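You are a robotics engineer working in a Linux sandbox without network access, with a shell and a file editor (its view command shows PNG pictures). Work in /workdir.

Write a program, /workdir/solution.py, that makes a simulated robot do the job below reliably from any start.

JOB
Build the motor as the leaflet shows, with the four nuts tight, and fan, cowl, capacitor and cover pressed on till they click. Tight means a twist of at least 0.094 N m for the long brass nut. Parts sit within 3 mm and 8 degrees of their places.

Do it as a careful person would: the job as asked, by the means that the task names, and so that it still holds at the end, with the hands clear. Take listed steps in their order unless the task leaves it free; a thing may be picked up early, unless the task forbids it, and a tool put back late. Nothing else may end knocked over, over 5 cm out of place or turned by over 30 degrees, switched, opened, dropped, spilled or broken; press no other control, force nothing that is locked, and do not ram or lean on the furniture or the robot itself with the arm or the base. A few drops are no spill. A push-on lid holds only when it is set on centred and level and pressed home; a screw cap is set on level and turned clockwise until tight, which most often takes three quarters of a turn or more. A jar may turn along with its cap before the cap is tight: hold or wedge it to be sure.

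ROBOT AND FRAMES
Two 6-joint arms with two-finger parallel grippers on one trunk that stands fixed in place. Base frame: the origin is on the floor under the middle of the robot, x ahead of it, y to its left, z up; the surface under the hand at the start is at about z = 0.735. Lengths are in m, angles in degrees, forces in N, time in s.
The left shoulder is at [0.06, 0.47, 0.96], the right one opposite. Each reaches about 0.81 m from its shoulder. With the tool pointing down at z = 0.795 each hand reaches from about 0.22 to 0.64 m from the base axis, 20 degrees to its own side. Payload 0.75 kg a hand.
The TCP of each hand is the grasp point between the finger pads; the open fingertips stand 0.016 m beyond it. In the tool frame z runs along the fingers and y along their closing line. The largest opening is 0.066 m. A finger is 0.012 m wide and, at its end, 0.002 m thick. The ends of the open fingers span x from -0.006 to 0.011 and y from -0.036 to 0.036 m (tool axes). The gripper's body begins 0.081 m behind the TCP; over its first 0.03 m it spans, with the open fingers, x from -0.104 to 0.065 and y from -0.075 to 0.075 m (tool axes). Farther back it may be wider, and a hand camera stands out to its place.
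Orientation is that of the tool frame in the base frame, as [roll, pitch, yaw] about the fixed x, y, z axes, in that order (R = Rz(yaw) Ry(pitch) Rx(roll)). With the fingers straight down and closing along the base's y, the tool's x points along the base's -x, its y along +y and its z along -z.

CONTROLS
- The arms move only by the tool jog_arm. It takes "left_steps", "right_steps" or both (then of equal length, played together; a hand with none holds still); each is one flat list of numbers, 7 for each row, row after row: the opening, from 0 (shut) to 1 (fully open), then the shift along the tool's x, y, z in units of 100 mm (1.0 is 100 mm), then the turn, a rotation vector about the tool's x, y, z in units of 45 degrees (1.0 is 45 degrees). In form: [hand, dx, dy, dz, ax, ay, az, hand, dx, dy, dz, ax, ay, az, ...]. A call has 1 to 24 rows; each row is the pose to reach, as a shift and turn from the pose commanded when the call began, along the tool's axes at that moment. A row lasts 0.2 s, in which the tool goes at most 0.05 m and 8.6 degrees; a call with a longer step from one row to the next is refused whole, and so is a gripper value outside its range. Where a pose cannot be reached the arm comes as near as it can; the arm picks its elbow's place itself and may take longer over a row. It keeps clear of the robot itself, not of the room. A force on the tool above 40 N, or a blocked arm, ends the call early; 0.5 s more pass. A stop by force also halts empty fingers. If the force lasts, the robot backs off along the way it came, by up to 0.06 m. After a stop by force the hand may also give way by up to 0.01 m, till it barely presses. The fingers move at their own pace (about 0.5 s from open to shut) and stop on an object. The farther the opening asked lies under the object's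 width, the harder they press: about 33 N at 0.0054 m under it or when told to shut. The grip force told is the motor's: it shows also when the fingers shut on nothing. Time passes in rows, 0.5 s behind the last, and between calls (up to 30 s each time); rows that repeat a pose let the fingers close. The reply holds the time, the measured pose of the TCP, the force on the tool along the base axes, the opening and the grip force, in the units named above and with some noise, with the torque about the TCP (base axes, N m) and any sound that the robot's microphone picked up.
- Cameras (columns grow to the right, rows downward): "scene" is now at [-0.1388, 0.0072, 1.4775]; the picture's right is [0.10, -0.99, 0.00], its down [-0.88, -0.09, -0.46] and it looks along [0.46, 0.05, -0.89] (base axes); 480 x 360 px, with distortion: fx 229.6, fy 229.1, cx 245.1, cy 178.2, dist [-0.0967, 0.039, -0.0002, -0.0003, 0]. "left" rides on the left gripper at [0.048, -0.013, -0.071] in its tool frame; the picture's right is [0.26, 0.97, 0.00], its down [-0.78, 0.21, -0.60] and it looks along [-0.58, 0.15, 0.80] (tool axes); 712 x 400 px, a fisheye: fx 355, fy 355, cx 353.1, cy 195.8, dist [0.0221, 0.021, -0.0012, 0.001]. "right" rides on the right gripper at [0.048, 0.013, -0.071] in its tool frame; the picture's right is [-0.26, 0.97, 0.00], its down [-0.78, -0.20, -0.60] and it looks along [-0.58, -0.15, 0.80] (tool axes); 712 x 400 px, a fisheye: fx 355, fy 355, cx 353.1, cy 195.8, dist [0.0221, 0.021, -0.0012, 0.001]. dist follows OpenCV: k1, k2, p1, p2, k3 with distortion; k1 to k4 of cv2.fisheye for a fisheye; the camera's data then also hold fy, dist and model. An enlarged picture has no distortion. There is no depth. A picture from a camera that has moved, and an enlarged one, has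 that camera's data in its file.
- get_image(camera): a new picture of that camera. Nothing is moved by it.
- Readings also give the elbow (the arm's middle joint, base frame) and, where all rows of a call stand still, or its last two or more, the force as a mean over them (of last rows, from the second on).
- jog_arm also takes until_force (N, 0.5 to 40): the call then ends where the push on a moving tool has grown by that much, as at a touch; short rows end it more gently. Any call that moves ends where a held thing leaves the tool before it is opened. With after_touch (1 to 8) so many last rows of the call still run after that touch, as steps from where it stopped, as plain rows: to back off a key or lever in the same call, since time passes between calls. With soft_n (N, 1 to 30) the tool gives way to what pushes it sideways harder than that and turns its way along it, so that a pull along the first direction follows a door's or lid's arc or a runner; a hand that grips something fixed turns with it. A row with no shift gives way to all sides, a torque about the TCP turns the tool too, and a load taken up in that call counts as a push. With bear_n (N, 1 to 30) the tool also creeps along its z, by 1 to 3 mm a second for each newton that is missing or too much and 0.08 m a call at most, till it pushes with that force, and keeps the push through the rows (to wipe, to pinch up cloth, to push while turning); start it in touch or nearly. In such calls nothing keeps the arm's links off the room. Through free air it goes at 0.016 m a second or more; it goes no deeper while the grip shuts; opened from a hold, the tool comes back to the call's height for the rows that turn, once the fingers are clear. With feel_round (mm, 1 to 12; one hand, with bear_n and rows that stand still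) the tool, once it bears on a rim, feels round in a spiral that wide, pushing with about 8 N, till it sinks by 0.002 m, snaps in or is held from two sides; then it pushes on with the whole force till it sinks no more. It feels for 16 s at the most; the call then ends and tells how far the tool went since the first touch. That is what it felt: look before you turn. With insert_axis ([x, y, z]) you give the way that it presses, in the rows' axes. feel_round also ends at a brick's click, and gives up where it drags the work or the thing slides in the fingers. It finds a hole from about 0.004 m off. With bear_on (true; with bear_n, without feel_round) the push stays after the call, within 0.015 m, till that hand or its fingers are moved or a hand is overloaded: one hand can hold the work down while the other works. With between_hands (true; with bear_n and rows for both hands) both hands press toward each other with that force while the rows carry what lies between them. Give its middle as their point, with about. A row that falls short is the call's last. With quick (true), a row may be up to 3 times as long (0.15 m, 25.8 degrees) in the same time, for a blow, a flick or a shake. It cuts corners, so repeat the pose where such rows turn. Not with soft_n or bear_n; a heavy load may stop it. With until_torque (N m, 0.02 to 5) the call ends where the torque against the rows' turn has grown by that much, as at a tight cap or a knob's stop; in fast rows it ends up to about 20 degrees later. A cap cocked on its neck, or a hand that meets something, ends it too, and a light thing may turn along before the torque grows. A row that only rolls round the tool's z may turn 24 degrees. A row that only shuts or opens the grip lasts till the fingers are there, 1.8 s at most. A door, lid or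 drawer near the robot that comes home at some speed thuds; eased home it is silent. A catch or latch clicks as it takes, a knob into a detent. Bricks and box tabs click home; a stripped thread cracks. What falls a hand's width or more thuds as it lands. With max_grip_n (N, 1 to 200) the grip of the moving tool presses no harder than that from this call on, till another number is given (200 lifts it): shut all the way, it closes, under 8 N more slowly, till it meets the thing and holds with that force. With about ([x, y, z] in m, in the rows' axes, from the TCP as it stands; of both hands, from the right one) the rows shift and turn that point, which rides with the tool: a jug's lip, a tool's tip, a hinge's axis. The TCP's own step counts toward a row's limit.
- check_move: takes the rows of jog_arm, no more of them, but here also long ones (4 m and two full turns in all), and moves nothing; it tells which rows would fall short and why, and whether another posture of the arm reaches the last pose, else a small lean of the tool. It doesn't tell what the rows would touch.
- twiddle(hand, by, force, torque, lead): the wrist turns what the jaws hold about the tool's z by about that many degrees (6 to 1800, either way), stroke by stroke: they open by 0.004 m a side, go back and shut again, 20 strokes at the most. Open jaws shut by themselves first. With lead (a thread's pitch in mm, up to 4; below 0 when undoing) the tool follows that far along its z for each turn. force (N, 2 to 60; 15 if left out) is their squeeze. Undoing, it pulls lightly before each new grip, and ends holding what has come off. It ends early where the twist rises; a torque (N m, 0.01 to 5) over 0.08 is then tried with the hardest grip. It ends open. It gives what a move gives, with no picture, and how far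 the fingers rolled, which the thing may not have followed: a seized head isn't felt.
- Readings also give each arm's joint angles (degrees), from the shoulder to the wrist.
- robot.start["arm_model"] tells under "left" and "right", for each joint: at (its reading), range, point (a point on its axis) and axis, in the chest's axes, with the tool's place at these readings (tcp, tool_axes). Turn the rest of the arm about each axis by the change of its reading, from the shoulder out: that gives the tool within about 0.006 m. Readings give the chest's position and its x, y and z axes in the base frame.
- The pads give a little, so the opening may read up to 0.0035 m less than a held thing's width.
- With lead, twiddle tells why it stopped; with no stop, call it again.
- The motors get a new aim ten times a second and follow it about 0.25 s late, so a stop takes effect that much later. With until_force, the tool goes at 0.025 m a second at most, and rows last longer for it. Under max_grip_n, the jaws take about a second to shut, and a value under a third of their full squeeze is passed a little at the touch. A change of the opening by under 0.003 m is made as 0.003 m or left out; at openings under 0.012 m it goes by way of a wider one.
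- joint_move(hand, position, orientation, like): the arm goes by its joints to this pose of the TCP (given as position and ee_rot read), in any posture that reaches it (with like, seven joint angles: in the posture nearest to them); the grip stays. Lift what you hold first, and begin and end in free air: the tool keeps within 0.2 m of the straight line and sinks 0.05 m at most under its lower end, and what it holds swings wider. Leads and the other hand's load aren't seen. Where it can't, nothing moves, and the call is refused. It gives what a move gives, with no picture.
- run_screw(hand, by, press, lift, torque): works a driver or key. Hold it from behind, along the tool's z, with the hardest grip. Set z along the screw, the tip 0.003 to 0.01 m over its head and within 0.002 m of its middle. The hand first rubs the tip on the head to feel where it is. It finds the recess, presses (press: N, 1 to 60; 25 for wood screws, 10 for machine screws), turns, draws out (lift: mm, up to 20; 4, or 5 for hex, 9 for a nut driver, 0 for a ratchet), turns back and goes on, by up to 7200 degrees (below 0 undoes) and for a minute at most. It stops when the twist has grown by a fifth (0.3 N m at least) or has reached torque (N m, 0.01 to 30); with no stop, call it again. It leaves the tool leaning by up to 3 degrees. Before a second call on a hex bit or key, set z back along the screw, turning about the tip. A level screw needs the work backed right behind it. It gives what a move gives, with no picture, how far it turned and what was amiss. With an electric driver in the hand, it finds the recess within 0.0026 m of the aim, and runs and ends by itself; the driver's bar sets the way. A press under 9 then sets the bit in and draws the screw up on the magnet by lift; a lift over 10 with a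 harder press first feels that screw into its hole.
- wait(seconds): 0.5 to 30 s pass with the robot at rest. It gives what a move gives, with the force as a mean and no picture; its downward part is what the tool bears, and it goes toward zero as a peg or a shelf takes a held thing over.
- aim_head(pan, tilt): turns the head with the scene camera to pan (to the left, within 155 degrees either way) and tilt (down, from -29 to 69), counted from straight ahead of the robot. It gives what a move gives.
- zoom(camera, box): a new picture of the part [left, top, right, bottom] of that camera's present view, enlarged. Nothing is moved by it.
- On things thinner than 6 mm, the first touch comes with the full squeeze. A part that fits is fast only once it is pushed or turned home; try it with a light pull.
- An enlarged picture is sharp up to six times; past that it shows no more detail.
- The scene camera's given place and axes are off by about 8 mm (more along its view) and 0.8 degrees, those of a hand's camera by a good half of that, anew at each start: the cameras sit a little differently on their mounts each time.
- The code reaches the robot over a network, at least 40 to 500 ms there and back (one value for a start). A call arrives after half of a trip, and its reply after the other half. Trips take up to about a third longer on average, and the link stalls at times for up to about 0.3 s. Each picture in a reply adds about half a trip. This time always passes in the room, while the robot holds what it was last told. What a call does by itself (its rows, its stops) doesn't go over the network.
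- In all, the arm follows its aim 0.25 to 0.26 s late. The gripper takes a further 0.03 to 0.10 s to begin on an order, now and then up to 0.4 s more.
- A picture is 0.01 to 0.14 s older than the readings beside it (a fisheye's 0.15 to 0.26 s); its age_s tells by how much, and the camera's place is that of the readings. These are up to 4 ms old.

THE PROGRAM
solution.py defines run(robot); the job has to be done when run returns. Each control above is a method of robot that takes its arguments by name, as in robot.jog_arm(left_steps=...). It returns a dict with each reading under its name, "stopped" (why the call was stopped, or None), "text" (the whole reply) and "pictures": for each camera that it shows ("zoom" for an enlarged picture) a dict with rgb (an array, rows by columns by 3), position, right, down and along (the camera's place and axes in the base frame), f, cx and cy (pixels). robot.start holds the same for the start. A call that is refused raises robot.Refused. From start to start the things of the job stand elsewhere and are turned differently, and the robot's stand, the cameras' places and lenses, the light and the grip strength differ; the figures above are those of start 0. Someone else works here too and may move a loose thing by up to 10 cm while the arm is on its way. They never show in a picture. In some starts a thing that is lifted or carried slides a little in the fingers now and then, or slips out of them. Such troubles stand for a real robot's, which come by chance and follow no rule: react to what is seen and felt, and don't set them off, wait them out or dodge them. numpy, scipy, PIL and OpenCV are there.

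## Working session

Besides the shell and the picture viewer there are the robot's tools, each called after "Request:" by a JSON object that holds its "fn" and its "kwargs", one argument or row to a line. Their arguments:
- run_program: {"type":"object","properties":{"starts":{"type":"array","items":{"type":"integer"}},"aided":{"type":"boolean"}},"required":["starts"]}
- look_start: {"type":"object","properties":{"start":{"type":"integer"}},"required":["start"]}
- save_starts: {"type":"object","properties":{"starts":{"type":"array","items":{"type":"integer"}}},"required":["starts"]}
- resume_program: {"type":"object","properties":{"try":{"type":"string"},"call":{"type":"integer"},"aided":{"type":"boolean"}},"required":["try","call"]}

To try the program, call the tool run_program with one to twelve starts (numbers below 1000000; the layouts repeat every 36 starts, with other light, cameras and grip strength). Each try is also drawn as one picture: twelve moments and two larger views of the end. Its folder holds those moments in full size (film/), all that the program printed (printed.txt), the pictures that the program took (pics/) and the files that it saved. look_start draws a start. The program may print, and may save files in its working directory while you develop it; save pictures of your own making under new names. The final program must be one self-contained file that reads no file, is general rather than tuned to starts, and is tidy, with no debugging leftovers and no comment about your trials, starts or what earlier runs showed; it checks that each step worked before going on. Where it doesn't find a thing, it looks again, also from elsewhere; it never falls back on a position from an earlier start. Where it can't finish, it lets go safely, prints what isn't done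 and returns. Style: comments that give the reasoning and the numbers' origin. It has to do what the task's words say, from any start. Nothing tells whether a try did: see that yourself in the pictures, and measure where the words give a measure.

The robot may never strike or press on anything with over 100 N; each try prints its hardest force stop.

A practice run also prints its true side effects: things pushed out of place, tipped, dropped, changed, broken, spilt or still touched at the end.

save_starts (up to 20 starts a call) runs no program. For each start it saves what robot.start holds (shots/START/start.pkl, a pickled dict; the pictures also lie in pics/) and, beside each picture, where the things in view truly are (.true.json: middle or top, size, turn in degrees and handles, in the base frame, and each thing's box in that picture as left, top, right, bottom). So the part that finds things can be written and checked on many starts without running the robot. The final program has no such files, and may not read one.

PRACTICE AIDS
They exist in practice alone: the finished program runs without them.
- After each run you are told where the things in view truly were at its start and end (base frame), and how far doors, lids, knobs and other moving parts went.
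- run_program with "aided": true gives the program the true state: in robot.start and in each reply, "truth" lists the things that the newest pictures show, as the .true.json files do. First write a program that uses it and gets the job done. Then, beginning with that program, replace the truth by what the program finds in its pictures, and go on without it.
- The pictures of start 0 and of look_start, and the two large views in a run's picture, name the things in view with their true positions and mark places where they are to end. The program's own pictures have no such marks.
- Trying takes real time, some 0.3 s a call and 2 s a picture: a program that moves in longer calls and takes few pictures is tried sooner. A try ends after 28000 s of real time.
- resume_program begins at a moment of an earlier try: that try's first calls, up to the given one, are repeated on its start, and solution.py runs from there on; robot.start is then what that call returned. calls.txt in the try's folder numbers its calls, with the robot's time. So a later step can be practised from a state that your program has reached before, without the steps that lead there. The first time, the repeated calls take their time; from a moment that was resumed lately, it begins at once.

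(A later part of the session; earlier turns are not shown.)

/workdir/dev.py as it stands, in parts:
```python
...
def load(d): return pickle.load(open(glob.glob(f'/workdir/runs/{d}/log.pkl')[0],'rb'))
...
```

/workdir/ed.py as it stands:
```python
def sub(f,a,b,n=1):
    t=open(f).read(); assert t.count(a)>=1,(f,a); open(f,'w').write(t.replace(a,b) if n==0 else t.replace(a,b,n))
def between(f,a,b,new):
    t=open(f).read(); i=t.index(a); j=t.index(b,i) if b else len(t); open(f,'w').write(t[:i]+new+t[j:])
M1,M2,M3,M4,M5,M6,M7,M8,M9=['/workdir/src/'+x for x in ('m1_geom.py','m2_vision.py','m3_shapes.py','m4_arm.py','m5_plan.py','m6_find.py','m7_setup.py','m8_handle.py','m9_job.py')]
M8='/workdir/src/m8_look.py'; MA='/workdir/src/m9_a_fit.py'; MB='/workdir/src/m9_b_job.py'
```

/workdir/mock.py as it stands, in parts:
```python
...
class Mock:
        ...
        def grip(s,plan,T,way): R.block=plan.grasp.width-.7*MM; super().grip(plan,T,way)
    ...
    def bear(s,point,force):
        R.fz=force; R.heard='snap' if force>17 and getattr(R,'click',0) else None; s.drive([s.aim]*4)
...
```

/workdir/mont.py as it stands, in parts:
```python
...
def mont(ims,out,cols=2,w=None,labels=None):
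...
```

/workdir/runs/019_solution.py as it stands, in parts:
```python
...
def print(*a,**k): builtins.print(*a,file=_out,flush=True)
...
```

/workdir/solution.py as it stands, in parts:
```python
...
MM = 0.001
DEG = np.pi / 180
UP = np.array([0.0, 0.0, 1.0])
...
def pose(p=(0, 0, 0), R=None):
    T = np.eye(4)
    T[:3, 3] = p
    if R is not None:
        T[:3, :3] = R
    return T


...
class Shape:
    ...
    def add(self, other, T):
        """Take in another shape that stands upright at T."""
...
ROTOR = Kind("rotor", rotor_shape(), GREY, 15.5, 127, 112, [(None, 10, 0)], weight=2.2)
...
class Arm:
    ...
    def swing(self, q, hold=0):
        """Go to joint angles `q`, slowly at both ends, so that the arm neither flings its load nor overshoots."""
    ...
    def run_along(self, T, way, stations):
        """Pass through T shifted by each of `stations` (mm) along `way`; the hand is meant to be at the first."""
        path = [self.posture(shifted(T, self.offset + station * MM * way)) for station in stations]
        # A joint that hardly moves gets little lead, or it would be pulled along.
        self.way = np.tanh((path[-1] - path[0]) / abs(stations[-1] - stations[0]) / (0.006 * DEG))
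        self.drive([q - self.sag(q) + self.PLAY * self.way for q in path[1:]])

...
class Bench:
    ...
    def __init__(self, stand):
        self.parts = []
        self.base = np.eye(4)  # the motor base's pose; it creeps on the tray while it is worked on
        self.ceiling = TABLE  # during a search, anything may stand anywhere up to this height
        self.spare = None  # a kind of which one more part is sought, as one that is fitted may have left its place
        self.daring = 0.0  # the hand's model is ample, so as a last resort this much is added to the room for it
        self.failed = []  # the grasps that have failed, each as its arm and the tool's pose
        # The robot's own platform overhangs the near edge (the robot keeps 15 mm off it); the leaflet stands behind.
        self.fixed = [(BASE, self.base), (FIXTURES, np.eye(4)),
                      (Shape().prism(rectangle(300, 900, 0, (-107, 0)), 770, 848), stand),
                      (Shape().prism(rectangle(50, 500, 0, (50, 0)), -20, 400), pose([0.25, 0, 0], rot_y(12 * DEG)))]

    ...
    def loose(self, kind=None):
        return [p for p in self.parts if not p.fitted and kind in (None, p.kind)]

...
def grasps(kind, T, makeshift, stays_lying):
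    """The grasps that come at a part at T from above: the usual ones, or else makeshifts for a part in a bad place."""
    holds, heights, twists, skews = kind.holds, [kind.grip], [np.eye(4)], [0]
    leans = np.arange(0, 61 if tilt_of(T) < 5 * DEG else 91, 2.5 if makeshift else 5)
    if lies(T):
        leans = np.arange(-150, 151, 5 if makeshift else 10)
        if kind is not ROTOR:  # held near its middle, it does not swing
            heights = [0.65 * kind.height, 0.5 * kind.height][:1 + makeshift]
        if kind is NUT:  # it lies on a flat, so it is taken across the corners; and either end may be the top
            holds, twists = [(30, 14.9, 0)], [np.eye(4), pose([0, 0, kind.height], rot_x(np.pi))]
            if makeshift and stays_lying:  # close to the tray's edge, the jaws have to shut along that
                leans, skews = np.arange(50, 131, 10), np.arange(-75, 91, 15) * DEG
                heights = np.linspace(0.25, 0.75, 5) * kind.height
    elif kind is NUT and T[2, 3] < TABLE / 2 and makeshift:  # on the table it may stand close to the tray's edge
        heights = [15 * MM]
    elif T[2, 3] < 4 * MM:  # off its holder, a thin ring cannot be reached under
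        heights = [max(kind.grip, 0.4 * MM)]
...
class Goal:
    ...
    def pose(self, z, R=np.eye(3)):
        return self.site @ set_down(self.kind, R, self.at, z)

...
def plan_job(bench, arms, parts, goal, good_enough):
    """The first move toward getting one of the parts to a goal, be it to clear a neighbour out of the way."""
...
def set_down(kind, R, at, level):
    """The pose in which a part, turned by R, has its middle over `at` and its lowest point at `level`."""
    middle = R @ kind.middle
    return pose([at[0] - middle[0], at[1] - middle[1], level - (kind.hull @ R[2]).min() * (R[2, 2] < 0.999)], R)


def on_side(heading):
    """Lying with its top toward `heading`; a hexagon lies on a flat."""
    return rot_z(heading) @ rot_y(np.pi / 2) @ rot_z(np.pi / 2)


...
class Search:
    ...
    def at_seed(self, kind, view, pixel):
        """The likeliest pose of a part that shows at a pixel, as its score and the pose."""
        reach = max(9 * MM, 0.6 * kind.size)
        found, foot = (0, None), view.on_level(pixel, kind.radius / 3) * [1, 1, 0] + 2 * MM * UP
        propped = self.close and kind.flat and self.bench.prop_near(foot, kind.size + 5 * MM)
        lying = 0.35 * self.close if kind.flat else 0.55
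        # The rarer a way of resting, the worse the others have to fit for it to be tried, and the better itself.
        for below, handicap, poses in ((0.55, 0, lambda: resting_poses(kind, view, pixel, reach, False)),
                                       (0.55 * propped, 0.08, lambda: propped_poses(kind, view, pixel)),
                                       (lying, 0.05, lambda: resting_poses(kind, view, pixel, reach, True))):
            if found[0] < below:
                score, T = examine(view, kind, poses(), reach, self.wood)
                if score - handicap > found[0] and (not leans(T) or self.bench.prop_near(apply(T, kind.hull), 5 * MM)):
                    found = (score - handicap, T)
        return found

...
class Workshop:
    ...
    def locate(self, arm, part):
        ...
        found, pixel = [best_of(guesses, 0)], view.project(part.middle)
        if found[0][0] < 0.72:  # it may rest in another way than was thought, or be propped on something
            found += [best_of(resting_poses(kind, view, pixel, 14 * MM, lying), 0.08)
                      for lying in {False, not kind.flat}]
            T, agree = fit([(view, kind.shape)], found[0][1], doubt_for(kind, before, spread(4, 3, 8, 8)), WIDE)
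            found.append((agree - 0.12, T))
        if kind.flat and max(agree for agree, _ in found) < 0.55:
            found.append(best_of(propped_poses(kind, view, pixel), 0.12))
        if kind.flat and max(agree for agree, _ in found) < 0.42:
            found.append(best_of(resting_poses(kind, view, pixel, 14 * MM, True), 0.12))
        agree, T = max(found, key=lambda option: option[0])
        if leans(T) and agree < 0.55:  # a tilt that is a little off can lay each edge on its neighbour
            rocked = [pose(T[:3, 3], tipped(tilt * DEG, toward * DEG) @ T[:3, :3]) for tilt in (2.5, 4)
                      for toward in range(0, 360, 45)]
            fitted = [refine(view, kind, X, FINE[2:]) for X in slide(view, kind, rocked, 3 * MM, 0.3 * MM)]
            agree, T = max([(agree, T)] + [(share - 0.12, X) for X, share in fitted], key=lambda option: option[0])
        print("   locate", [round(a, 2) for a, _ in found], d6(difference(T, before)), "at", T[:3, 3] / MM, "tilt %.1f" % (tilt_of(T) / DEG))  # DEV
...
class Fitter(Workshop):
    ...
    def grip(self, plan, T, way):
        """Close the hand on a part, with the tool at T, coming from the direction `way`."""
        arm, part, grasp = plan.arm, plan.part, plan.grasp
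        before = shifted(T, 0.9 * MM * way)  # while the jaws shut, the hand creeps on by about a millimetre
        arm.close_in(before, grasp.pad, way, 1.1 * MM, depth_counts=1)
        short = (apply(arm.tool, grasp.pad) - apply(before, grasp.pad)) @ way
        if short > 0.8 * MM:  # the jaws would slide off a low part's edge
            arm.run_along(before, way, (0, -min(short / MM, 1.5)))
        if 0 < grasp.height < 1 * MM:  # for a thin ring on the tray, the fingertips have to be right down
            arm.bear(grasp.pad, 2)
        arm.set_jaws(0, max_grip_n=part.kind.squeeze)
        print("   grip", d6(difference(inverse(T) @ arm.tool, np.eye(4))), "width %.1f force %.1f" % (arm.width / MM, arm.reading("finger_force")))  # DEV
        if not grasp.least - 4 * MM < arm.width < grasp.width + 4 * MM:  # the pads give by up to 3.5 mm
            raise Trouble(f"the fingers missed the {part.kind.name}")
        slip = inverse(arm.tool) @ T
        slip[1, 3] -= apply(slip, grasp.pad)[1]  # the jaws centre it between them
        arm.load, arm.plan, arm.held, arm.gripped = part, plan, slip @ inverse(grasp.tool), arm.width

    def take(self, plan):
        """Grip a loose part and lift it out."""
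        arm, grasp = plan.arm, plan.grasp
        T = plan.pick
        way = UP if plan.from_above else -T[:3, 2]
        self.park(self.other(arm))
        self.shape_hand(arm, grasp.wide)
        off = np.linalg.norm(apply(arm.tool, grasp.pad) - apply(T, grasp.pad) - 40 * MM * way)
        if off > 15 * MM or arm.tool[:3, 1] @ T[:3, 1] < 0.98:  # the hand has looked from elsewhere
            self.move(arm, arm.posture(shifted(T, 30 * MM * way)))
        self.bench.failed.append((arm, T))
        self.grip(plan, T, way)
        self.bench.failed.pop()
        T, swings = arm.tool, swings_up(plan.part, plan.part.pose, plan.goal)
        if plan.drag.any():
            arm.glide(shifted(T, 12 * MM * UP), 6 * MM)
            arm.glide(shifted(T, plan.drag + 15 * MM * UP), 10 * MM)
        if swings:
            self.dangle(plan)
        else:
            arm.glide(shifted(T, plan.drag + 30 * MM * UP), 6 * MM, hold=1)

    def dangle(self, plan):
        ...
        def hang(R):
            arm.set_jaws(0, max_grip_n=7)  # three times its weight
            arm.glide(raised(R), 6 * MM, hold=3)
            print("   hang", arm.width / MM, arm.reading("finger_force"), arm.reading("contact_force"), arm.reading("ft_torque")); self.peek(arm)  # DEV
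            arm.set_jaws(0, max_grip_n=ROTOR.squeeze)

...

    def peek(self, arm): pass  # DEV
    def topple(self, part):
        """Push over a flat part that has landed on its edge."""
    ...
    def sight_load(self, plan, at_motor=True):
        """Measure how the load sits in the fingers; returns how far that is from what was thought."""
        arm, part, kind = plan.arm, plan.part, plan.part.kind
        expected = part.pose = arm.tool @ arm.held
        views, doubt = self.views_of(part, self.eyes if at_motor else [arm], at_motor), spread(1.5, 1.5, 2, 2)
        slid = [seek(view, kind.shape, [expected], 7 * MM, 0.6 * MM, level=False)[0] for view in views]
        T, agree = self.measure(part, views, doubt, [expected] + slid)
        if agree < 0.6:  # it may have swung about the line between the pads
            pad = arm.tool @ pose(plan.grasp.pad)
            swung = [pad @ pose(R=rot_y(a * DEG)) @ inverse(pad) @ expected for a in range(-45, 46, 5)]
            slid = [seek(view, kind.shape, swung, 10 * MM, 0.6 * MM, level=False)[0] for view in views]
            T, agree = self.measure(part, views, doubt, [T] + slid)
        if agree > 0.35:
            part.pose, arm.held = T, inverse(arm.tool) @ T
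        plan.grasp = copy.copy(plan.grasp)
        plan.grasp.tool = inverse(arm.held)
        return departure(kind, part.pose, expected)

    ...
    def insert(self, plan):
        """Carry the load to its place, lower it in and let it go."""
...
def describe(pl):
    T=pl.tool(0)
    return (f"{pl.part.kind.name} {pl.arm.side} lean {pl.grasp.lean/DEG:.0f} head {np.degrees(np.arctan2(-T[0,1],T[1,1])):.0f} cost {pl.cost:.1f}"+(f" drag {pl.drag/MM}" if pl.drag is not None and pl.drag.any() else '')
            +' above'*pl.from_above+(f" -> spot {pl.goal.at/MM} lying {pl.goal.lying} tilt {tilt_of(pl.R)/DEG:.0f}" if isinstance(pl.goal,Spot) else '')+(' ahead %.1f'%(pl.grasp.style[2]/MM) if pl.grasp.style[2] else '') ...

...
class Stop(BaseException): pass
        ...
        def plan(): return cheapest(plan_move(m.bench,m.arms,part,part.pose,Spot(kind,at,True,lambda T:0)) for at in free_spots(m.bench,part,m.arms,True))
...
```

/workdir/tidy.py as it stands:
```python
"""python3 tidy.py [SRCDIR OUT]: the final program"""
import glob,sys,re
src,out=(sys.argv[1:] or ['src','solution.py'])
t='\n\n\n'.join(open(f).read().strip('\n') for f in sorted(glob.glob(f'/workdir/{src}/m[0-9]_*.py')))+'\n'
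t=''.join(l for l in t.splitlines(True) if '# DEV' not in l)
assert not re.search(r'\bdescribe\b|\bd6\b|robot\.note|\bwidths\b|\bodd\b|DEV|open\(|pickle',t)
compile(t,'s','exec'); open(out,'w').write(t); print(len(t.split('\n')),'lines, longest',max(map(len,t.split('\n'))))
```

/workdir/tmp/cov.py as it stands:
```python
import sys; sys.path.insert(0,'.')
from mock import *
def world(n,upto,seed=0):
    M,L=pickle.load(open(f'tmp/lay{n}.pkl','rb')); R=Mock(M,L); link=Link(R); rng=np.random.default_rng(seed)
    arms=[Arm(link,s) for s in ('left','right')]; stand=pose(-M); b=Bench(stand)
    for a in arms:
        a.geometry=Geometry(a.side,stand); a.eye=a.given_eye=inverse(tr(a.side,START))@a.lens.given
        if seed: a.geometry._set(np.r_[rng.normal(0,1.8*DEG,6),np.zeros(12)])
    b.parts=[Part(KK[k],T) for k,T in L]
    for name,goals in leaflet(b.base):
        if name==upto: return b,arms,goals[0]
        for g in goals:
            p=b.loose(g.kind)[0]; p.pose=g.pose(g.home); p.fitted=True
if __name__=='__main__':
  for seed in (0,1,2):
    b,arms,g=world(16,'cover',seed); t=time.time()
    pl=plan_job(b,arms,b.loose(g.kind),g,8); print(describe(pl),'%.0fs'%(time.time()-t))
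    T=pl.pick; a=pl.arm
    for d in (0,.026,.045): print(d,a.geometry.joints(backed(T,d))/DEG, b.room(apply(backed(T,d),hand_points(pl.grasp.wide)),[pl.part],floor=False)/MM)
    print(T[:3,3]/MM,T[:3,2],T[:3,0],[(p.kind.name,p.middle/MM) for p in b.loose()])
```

```bash
cd /workdir && sed -n '/on edge: fan/,/===== stator/p' runs/026_start1/out.txt | grep -vE "align|sink|track|measure" | cut -c1-200 | head -40; echo; sed -n '/===== rotor/,/===== washer/p' runs/026_start1/out.txt | grep -vE "align|track" | cut -c1-170 | head -50; grep -A6 early runs/026_start52/out.txt | cut -c1-170
```

```text
on edge: fan [ -20. -320.   25.] t=259 call 145
  search fan [-18.   217.07   7.06]
  search fan [ -15.11 -329.11    7.01]
  search rotor [-22.47 209.88  14.92]
  search patch of the bench [-100.  110.    0.]
survey: missing [] [('stato', [-136, 88, 0], 0), ('cowl', [122, 58, 0], 1), ('cover', [-179, -202, 2], 33), ('top e', [144, 175, 0], 0), ('capac', [124, -111, 0], 1), ('nut', [99, -5, 0], 1), ('nut', 
seen [('roto', array([-22., 210.,  15.]), 90), ('bear', array([-125.,  280.,   10.]), 0), ('bear', array([ -10., -316.,   13.]), 94), ('fan', array([ -20., -324.,   25.]), 90)] t=303 call 165
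===== wave spring t=303 call 165
  plan t=303 wave spring left lean 35 head -45 cost 6.3
   locate [np.float64(0.99)] [ 0.32  0.24 -0.03] [-0.34 -0.19 62.25] at [-124.68  160.24    7.97] tilt 0.4
  plan t=312 wave spring left lean 40 head -45 cost 6.0
   grip [0.06 0.14 1.32] [ 0.3  -0.15 -0.05] width 25.0 force 10.0
  carry wave spring left lean 40 head -45 cost 3.2
===== lower bearing t=356 call 195
   locate [0.0, np.float64(0.59), -0.12] [ 17.75 -20.44 -12.89] [-93.96  -2.62  -2.29] at [   7.77 -332.51    0.  ] tilt 0.0
  plan t=371 bearing left lean 40 head -45 cost 6.2
   locate [np.float64(0.91)] [ 1.04 -1.19 -0.1 ] [-0.23 -0.04 -0.  ] at [-123.96  278.81    5.9 ] tilt 0.2
  plan t=382 bearing left lean 40 head -45 cost 6.2
   grip [-0.24  0.08 -0.89] [-0.02  0.   -0.02] width 24.0 force 33.3
  carry bearing left lean 40 head -45 cost 3.4
===== stator t=460 call 256

===== rotor t=514 call 292
  plan t=514 rotor left lean -120 head -45 cost 4.0
   locate [np.float64(0.75)] [-0.41 -0.28 -0.03] [-0.05 -0.04 -0.09] at [ 19.34 162.17  15.36] tilt 90.5
  plan t=526 rotor left lean -120 head -45 cost 3.8
   grip [-0.25 -0.31 -0.38] [0.13 0.23 0.09] width 9.1 force 32.8
   hang 9.799999999999999 8.1 [0.9, -0.6, -4.4] [-0.1, -0.06, 0.0]
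   hang: w 9.8 f 8.1 call 309
   hang 9.799999999999999 7.1 [-2.5, 1.7, -3.6] [-0.03, -0.04, 0.0]
   hang: w 9.8 f 7.1 call 314
   measure 0.37 [-1.76  0.34 -4.17] [-0.83 -0.5   0.  ] at [-56.53 246.32  25.47] tilt 0.9
   measure 0.40 [ 0.27 -0.13 -3.25] [-1.16 -2.22 -0.01] at [-54.51 245.86  26.39] tilt 2.5
   dangled: moved 6.2 tilt 2.5
   measure 0.61 [-3.22  1.64 -8.59] [0.88 1.63 0.  ] at [-57.73 247.49  17.8 ] tilt 0.6
  carry rotor left lean 30 head -45 cost 0.0
   measure 0.80 [ 3.27 -2.58 -1.71] [-1.45 -1.71 -0.  ] at [ 3.1  -3.11 86.36] tilt 2.5
  t=565 the rotor has shifted in the fingers
   measure 0.81 [-0.46  0.08 -0.44] [ 0.08  0.24 -0.  ] at [ 2.64 -3.03 85.92] tilt 2.3
  carry rotor left lean 30 head -45 cost 0.6
   measure 0.66 [-4.28  3.31  0.72] [ 1.48  1.88 -0.  ] at [-2.25  0.31 91.29] tilt 1.9
  t=577 the rotor has shifted in the fingers
   measure 0.78 [-0.67  1.16 -0.75] [0.6  0.26 0.  ] at [-2.92  1.47 90.53] tilt 2.5
  carry rotor left lean 30 head -45 cost 0.0
   measure 0.79 [ 0.64  0.1  -1.93] [ 0.01 -0.16 -0.  ] at [ 1.89  0.61 87.57] tilt 0.4
   measure 0.78 [0.12 0.35 0.13] [-0.03  0.06  0.  ] at [ 0.07 -0.37 62.19] tilt 0.3
    sink [-0.27 -0.24 55.69] short -0.5 [1.9, -1.0, -1.0]
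    sink [-0.41 -0.36 48.37] short -1.3 [0.0, -0.1, -0.8]
    sink [ 0.05 -0.53 43.57] short 1.2 [0.0, -0.5, -1.1]
    sink [-0.19 -0.31 37.17] short -0.4 [0.8, -0.3, -1.4]
    sink [-0.6   0.2  31.87] short 0.7 [1.1, -1.2, -0.3]
    sink [-0.18 -0.11 25.96] short 0.1 [0.6, -0.3, -1.3]
    sink [-0.69 -0.01 18.85] short -1.1 [-0.4, -0.6, -1.0]
    sink [-0.33 -0.09 17.26] short 0.5 [0.9, -0.2, 0.0]
   measure 0.83 [-0.16 -0.25  0.  ] [  0.11   0.22 -45.  ] at [-0.16 -0.25 17.3 ] tilt 0.2
===== fan t=608 call 362
   locate [np.float64(0.28), np.float64(0.08), np.float64(0.58)] [-1.88  5.21 -1.57] [  1.18 -22.91  -3.49] at [ -21.04 -325.53   23.29] tilt 90.3
   topple fan t=618 call 366
   locate [np.float64(0.66), np.float64(0.58), np.float64(0.55)] [-3.65  1.42  0.17] [-0.12 -0.11 25.61] at [ -24.31 -349.11    0.17] tilt 0.2
  plan t=636 fan right lean 40 head 52 cost 4.3
   locate [np.float64(0.53), np.float64(0.44), np.float64(0.36), np.float64(0.29)] [ 1.05 -0.36 -0.05] [ 0.03 -0.1   1.68] at [ -23.26 -349.47    0.12] tilt 0.2
  plan t=643 fan right lean 40 head 52 cost 4.5
   grip [-0.82  0.88 -0.19] [-0.11  0.23 -0.13] width 48.8 force 19.4
   measure 0.67 [ 1.19 -0.22 -1.29] [ 0.06 -0.03 -1.65] at [ -22.47 -348.93   29.83] tilt 0.3
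  carry fan right lean 40 head 47 cost 0.0
   measure 0.65 [-0.03 -0.07 -0.04] [-0.07 -0.01 -0.08] at [ -22.5  -348.99   29.79] tilt 0.3
   measure 0.64 [-0.29 -0.05 -0.24] [-0.1  -0.03 -0.02] at [-121.24  -60.95   29.59] tilt 15.1
    sink [-122.04  -60.49    4.84] short -0.3 [-1.5, -1.1, 2.5]
===== washer t=676 call 400
  early t=99 cover right lean 35 head -15 cost 9.2 above -> spot [  20. -280.] lying False tilt 15
   grip [-0.94  1.25 -0.71] [-0.01 -0.27  0.1 ] width 48.8 force 19.4
   measure 0.81 [ 0.49  0.04 -0.07] [-0.04  0.18 -0.26] at [137.76 -12.97  25.59] tilt 0.4
   measure 0.81 [ 0.1   0.27 -0.32] [-0.03 -0.06  0.07] at [  17.73 -280.45   27.97] tilt 15.1
    sink [  18.03 -279.43    2.39] short 1.1 [-0.1, 0.9, 3.2]
    sink [  18.48 -279.45    2.18] short 1.8 [-3.5, -1.1, 7.2]
room t=135 call 90
```

```bash
cd /workdir && for s in 3 15; do sed -n '/===== rotor/,/===== washer/p' runs/026_start$s/out.txt | grep -vE "align|track|sink" | cut -c1-150 | head -22; done; python3 - <<'E'
import pickle,glob,os
for s,calls in ((1,(309,314)),(3,(339,344)),(15,(280,285))):
    log,notes=pickle.load(open(f'/workdir/runs/026_start{s}/log.pkl','rb'))
    k=0; idx={}
    for i,(n,a,r) in enumerate(log):
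        if r.get('pictures') and i: k+=1; idx[i]=k
    print(s,[(c,[ (i,idx[i]) for i in idx if c-1<=i<=c+3]) for c in calls], sorted(os.listdir(f'/workdir/runs/026_start{s}/pics'))[:4])
E
cat mont.py
```

```text
===== rotor t=604 call 298
  plan t=604 rotor left lean -120 head -45 cost 1.3
   locate [np.float64(0.37), np.float64(0.03), np.float64(0.3), np.float64(0.25)] [-97.55  79.03   0.23] [-116.26 -135.91    0.02] at [-53.25 241.63  
  t=616 the rotor is not where it was
  search rotor [ -3.71 204.15  15.95]
  search rotor [-10.   202.37  14.48]
  search slinger ring [ 12.37 319.54   7.54]
  search patch of the bench [ 80. 330.   0.]
  search rotor [  0.5  205.28  13.92]
survey: missing [] [('cowl', [112, -294, 0], 1), ('cover', [-48, -299, 0], 0), ('top e', [134, 38, 0], 0), ('fan', [-146, -378, 0], 0), ('capac', [32,
  plan t=668 rotor left lean 90 head -45 cost 0.1
   locate [np.float64(0.55), np.float64(0.14), np.float64(0.64), np.float64(0.45)] [ 80.51 -95.36   0.14] [  -0.86    0.96 -171.78] at [ 41.53 159.63 
  plan t=671 rotor left lean -120 head -45 cost 1.4
   grip [ 0.16  0.24 -0.67] [-0.08  0.2  -0.01] width 9.2 force 29.8
   hang 9.7 7.1 [0.3, -0.3, -4.7] [-0.04, -0.1, 0.0]
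   hang: w 9.7 f 7.1 call 339
   hang 9.7 7.0 [-2.8, 1.3, -3.2] [0.03, -0.06, 0.0]
   hang: w 9.7 f 7.0 call 344
   measure 0.28 [-5.01  0.92 -4.94] [-0.6   0.92 -0.  ] at [-44.55 235.82  24.96] tilt 1.2
   measure 0.51 [-8.33  3.49 -9.24] [0.6  1.19 0.  ] at [-47.87 238.38  20.66] tilt 1.4
   dangled: moved 12.9 tilt 1.4
   measure 0.80 [ 1.   -0.51 -4.22] [-0.22 -0.51  0.  ] at [-46.87 237.87  16.44] tilt 0.8
===== rotor t=343 call 219
  plan t=343 rotor left lean 45 head -53 cost 4.3
   locate [np.float64(0.15), np.float64(0.07), np.float64(0.19), np.float64(0.05)] [-46.38   7.16  15.26] [ 66.77  74.55 -76.06] at [-166.38  387.16  
  t=354 the rotor is not where it was
  search rotor [-76.92 352.1   15.44]
survey: missing [] [('cowl', [41, -248, 0], 0), ('cover', [120, -258, 0], 1), ('top e', [130, 173, 0], 0), ('fan', [-123, -11, 0], 0), ('capac', [106,
  plan t=375 rotor left lean -90 head 30 cost 4.9 -> spot [  0. 180.] lying True tilt 90
   locate [np.float64(0.7), np.float64(0.04), np.float64(0.3), np.float64(0.6)] [-99.38  66.42   0.11] [ -99.81 -149.65    0.01] at [-123.42  383.37  
  plan t=384 rotor left lean 100 head -120 cost 6.2 -> spot [  0. 180.] lying True tilt 90
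   grip [-0.87 -0.23 -0.66] [-0.1   0.05 -0.19] width 9.4 force 32.7
   measure 0.26 [ 0.55  0.96 -0.23] [-0.33 -0.48 -0.71] at [-122.18  383.9    46.33] tilt 89.7
   measure 0.42 [ -2.68  -7.47 -39.81] [-11.42 -17.3    2.37] at [-125.41  375.47    6.75] tilt 69.5
  carry rotor left lean 100 head -149 cost 5.0 -> spot [  0. 180.] lying True tilt 90
   measure 0.29 [-3.32  4.24 -1.75] [-0.88  1.53  1.71] at [ 52.48 215.39  40.44] tilt 87.8
   measure 0.40 [-10.98 -12.48 -57.81] [-16.2   25.1   -0.55] at [ 44.82 198.67 -15.61] tilt 59.8
  plan t=426 rotor right lean -70 head 45 cost 1.4
   locate [np.float64(0.82)] [ 1.45 -5.37 -0.19] [ 0.27 -0.51 -1.98] at [ 56.45 206.38  15.21] tilt 90.6
  plan t=441 rotor right lean -70 head 45 cost 1.3
   grip [-0.69  0.52 -0.94] [-0.01 -0.32 -0.03] width 9.4 force 33.7
   hang 9.7 7.3 [0.1, 0.8, -4.9] [0.06, -0.03, 0.0]
   hang: w 9.7 f 7.3 call 280
   hang 9.7 7.3 [-3.4, -8.5, -3.9] [0.02, -0.04, 0.01]
1 [(309, [(308, 96)]), (314, [(313, 97), (315, 98), (316, 99)])] ['000_left.json', '000_left.png', '000_right.json', '000_right.png']
3 [(339, [(338, 117)]), (344, [(343, 118), (345, 119), (346, 120)])] ['000_left.json', '000_left.png', '000_right.json', '000_right.png']
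15 [(280, [(279, 94)]), (285, [(284, 95), (286, 96), (287, 97)])] ['000_left.json', '000_left.png', '000_right.json', '000_right.png']
import sys,cv2,numpy as np
def mont(ims,out,cols=2,w=None,labels=None):
    ims=[cv2.imread(i) if isinstance(i,str) else i for i in ims]
    if w: ims=[cv2.resize(i,(w,int(round(i.shape[0]*w/i.shape[1]))),interpolation=cv2.INTER_AREA if w<i.shape[1] else cv2.INTER_CUBIC) for i in ims]
    W=max(i.shape[1] for i in ims); rows=[]
    for r in range(0,len(ims),cols):
        grp=ims[r:r+cols]; H=max(i.shape[0] for i in grp); row=np.zeros((H,W*cols,3),np.uint8)
        for k,i in enumerate(grp):
            row[:i.shape[0],k*W:k*W+i.shape[1]]=i
            if labels: cv2.putText(row,str(labels[r+k]),(k*W+4,18),0,0.55,(0,255,255),2)
        rows.append(row)
    cv2.imwrite(out,np.vstack(rows))
if __name__=='__main__':
    import glob
    d=sys.argv[1]; cols=int(sys.argv[2]); w=int(sys.argv[3])
    fs=[sorted(glob.glob(f'{d}/pics/{int(n):03d}_*.png'))[0] for n in sys.argv[4:]]
    mont(fs,'tmp/m.png',cols,w,sys.argv[4:])
```

```bash
cd /workdir && python3 - <<'E'
from mont import *
import glob
L=[(1,96),(1,97),(1,98),(3,117),(3,118),(3,119),(15,94),(15,95),(15,96)]
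mont([sorted(glob.glob(f'runs/026_start{s}/pics/{n:03d}_*.png'))[0] for s,n in L],'tmp/m.png',3,420,L)
E
```

```text
Traceback (most recent call last):
  File "<stdin>", line 4, in <module>
IndexError: list index out of range
```

View /workdir/tmp/m.png

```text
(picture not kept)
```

```bash
cd /workdir && ls runs/026_start1/pics | sed -n '7,12p' | tr '\n' ' '; python3 - <<'E'
from mont import *
import glob
ims=[];lab=[]
for s,ks in ((1,(96,97,98)),(3,(117,118,119)),(15,(94,95,96))):
    fs=[f for f in sorted(glob.glob(f'runs/026_start{s}/pics/*.png')) if '/000_' not in f]
    for k in ks: ims.append(fs[k-1]); lab.append(f'{s} '+fs[k-1][-14:-4])
mont(ims,'tmp/m.png',3,420,lab)
E
```

```text
006_scene.json 006_scene.png 007_zoom.json 007_zoom.png 008_zoom.json 008_zoom.png 
```

View /workdir/tmp/m.png

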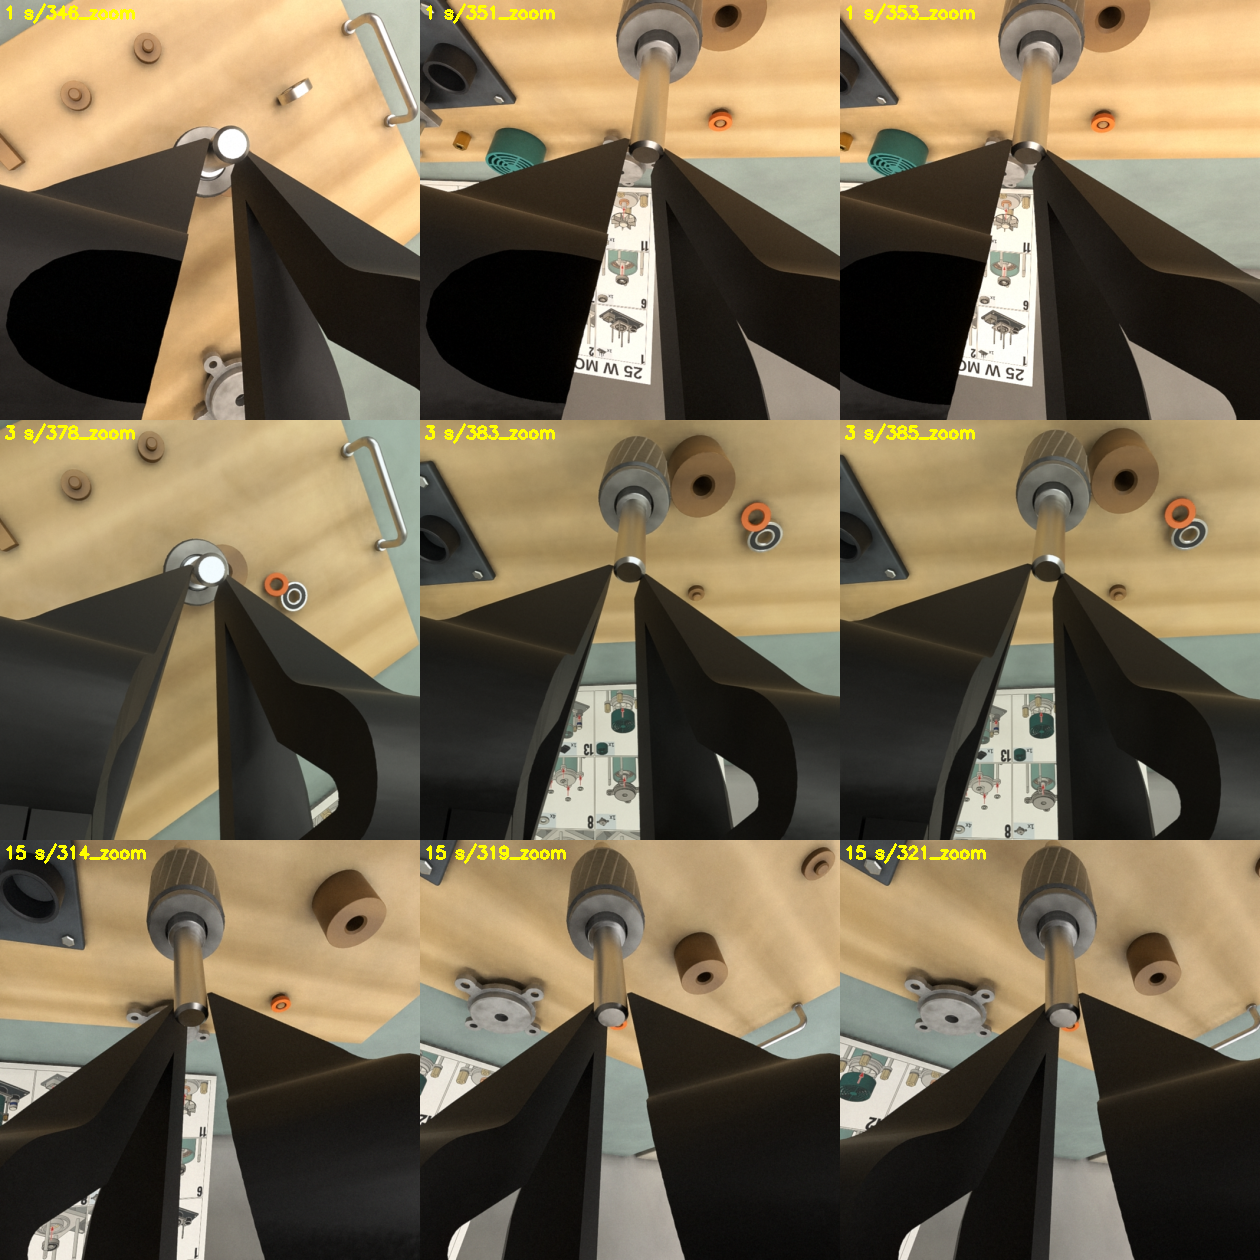

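```bash
cd /workdir && cat > tmp/e.py <<'E'
from ed import *
sub(M5,'''        if kind is not ROTOR:  # held near its middle, it does not swing
            heights = [0.65 * kind.height, 0.5 * kind.height][:1 + makeshift]
''','''        # Held near its middle, a part does not swing. The rotor does, and slides by about a finger's width with that.
        heights = [kind.grip - 10 * MM] if kind is ROTOR else [0.65 * kind.height, 0.5 * kind.height][:1 + makeshift]
''')
sub(M5,'''        self.failed = []  # the grasps''','''        self.handled = set()  # the kinds of part that have been gripped, and so may have fallen
        self.failed = []  # the grasps''')
sub(M6,"lying = 0.35 * self.close if kind.flat else 0.55","lying = 0.35 * (self.close and kind in self.bench.handled) if kind.flat else 0.55")
sub(M8,"        if kind.flat and max(agree for agree, _ in found) < 0.42:","        if kind.flat and kind in self.bench.handled and max(agree for agree, _ in found) < 0.42:  # on its edge?")
sub(MA,'''        if short > 0.8 * MM:  # the jaws would slide off a low part's edge
            arm.run_along(before, way, (0, -min(short / MM, 1.5)))
        if 0 < grasp.height < 1 * MM:  # for a thin ring on the tray, the fingertips have to be right down
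            arm.bear(grasp.pad, 2)
''','''        if 0 < grasp.height < 1 * MM:  # for a thin ring on the tray, the fingertips have to be right down
            arm.run_along(before, UP, (0, -1.5, -3, -4))
            arm.bear(grasp.pad, 3)
        elif short > 0.8 * MM:  # the jaws would slide off a low part's edge
            arm.run_along(before, way, (0, -min(short / MM, 1.5)))
''')
sub(MA,'''        self.bench.failed.append((arm, T))
        self.grip(plan, T, way)
''','''        self.bench.handled.add(plan.part.kind)
        self.bench.failed.append((arm, T))  # till the grip has held
        self.grip(plan, T, way)
''')
sub(MA,'''        if agree < 0.6:  # it may have swung about the line between the pads
''','''        if agree < 0.6:  # it may have swung about the line between the pads, or slid down
''')
sub(MA,'''for a in range(-45, 46, 5)]
''','''for a in range(-45, 46, 5)]
            swung += [expected @ pose(z * MM * UP) for z in range(-16, 13, 4) if kind is ROTOR]
''')
sub(MA,'''; self.peek(arm)  # DEV''','''  # DEV''')
sub(MA,'''    def peek(self, arm): pass  # DEV
''','')
E
PYTHONPATH=. python3 tmp/e.py && python3 wrapl.py; cp -r src src_v12; python3 tidy.py; python3 -m pyflakes solution.py 2>&1 | head; grep -n "def topple" -B6 solution.py; cat > tmp/t.py <<'E'
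import sys; sys.path.insert(0,'.'); sys.path.insert(0,'tmp')
from cov import *
b,arms,g=world(1,'rotor',1); p=b.loose(ROTOR)[0]
for h in (0,70,200):
    p.pose=set_down(ROTOR,on_side(h*DEG),np.array([-22,210])*MM,0); t=time.time()
    pl=plan_job(b,arms,[p],g,8); print(describe(pl),pl.grasp.height,'%.0fs'%(time.time()-t))
E
(timeout 100 python3 tmp/t.py 2>&1 | tail -5 > tmp/s2.txt &); SRC=solution.py timeout 200 python3 -u mock.py 16 2>&1 | tail -8 | cut -c1-200; cat tmp/s2.txt; for d in runs/025_*; do tail -1 $d/calls.txt | cut -c1-60; done
```

```text
2944 lines, longest 120
python3.13: No module named pyflakes
2378-        hang(arm.tool[:3, :3])
2379-        arm.swing(arm.posture(raised(tool_axes(azimuth(arm, end[:3, 3]), np.pi - tilt_of(arm.tool)))))
2380-        hang(end[:3, :3])
2381-        plan.grasp, plan.R = placing.grasp, placing.R
2382-        arm.held = shifted(inverse(plan.grasp.tool), pad - plan.grasp.pad)
2383-
2384:    def topple(self, part):
== 0 16 [ 0.5  -0.05] sim 2473 s, calls 980, pics 274, cpu 145, arms apart 49 at 2288
rotor left lean 90 head -45 cost 1.2 0.10200000000000001 0s
rotor left lean 120 head -45 cost 6.6 0.10200000000000001 1s
rotor left lean -90 head -45 cost 1.7 0.10200000000000001 0s
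640 1097.4 s jog_arm
1718 2947.6 s jog_arm
333 618.5 s jog_arm
1524 2905.1 s jog_arm
1616 2710.5 s jog_arm
534 1497.8 s jog_arm
1556 2608.9 s jog_arm
1528 2812.5 s jog_arm
1595 2954.0 s jog_arm
544 1155.7 s jog_arm
1626 3323.5 s jog_arm
1693 3124.6 s jog_arm
```

```bash
cd /workdir && sed -n 1,40p solution.py; grep -n -iE "DEV|print\(|note\(|start [0-9]|trial|earlier run" solution.py; awk 'length>120' solution.py | wc -l; wc -l solution.py
```

```text
"""Builds the small motor of the leaflet, with both arms.

The arms' readings are off by millimetres and degrees, far more than the parts' fits allow. So everything is measured
against the motor base, by fitting models of the things' edges to the pictures:

1. The head camera finds the base and the loose parts; each hand's camera calibrates its arm on the base.
2. For each step of the leaflet a grasp and a way are planned, if need be by way of a free spot on the tray.
3. The part is sighted in the fingers from two sides, lowered, and checked in its place by sight, feel or its click.
4. After a mishap the hands get clear, the bench is searched anew and the step is tried again.

Lengths are in metres, angles in radians and forces in newtons, unless a docstring names other units.
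"""

import copy
import itertools
import re

import cv2
import numpy as np
from scipy.spatial.distance import cdist
from scipy.spatial.transform import Rotation

MM = 0.001
DEG = np.pi / 180
UP = np.array([0.0, 0.0, 1.0])


# ---------------------------------------------------------------- poses

def rot_x(a):
    c, s = np.cos(a), np.sin(a)
    return np.array([[1, 0, 0], [0, c, -s], [0, s, c]])


def rot_y(a):
    c, s = np.cos(a), np.sin(a)
    return np.array([[c, 0, s], [0, 1, 0], [-s, 0, c]])


def rot_z(a):
404:    `spread` gives the standard deviations of shift and turn about `prior` (or T); `reaches` how far
689:        print(f"{self.readings['time_s']:5.0f} s: {news}")
1703:    """Standard deviations of a pose, given in mm and degrees."""
2916:            print(mishap)
2923:        print("Nothing is done: the robot has not found its bearings at the bench.")
2939:        print(f"Not done: {', '.join(name for name, _ in steps)} ({mishap}).")
2943:        print(f"The hands are not clear: {mishap}.")
0
2943 solution.py
```

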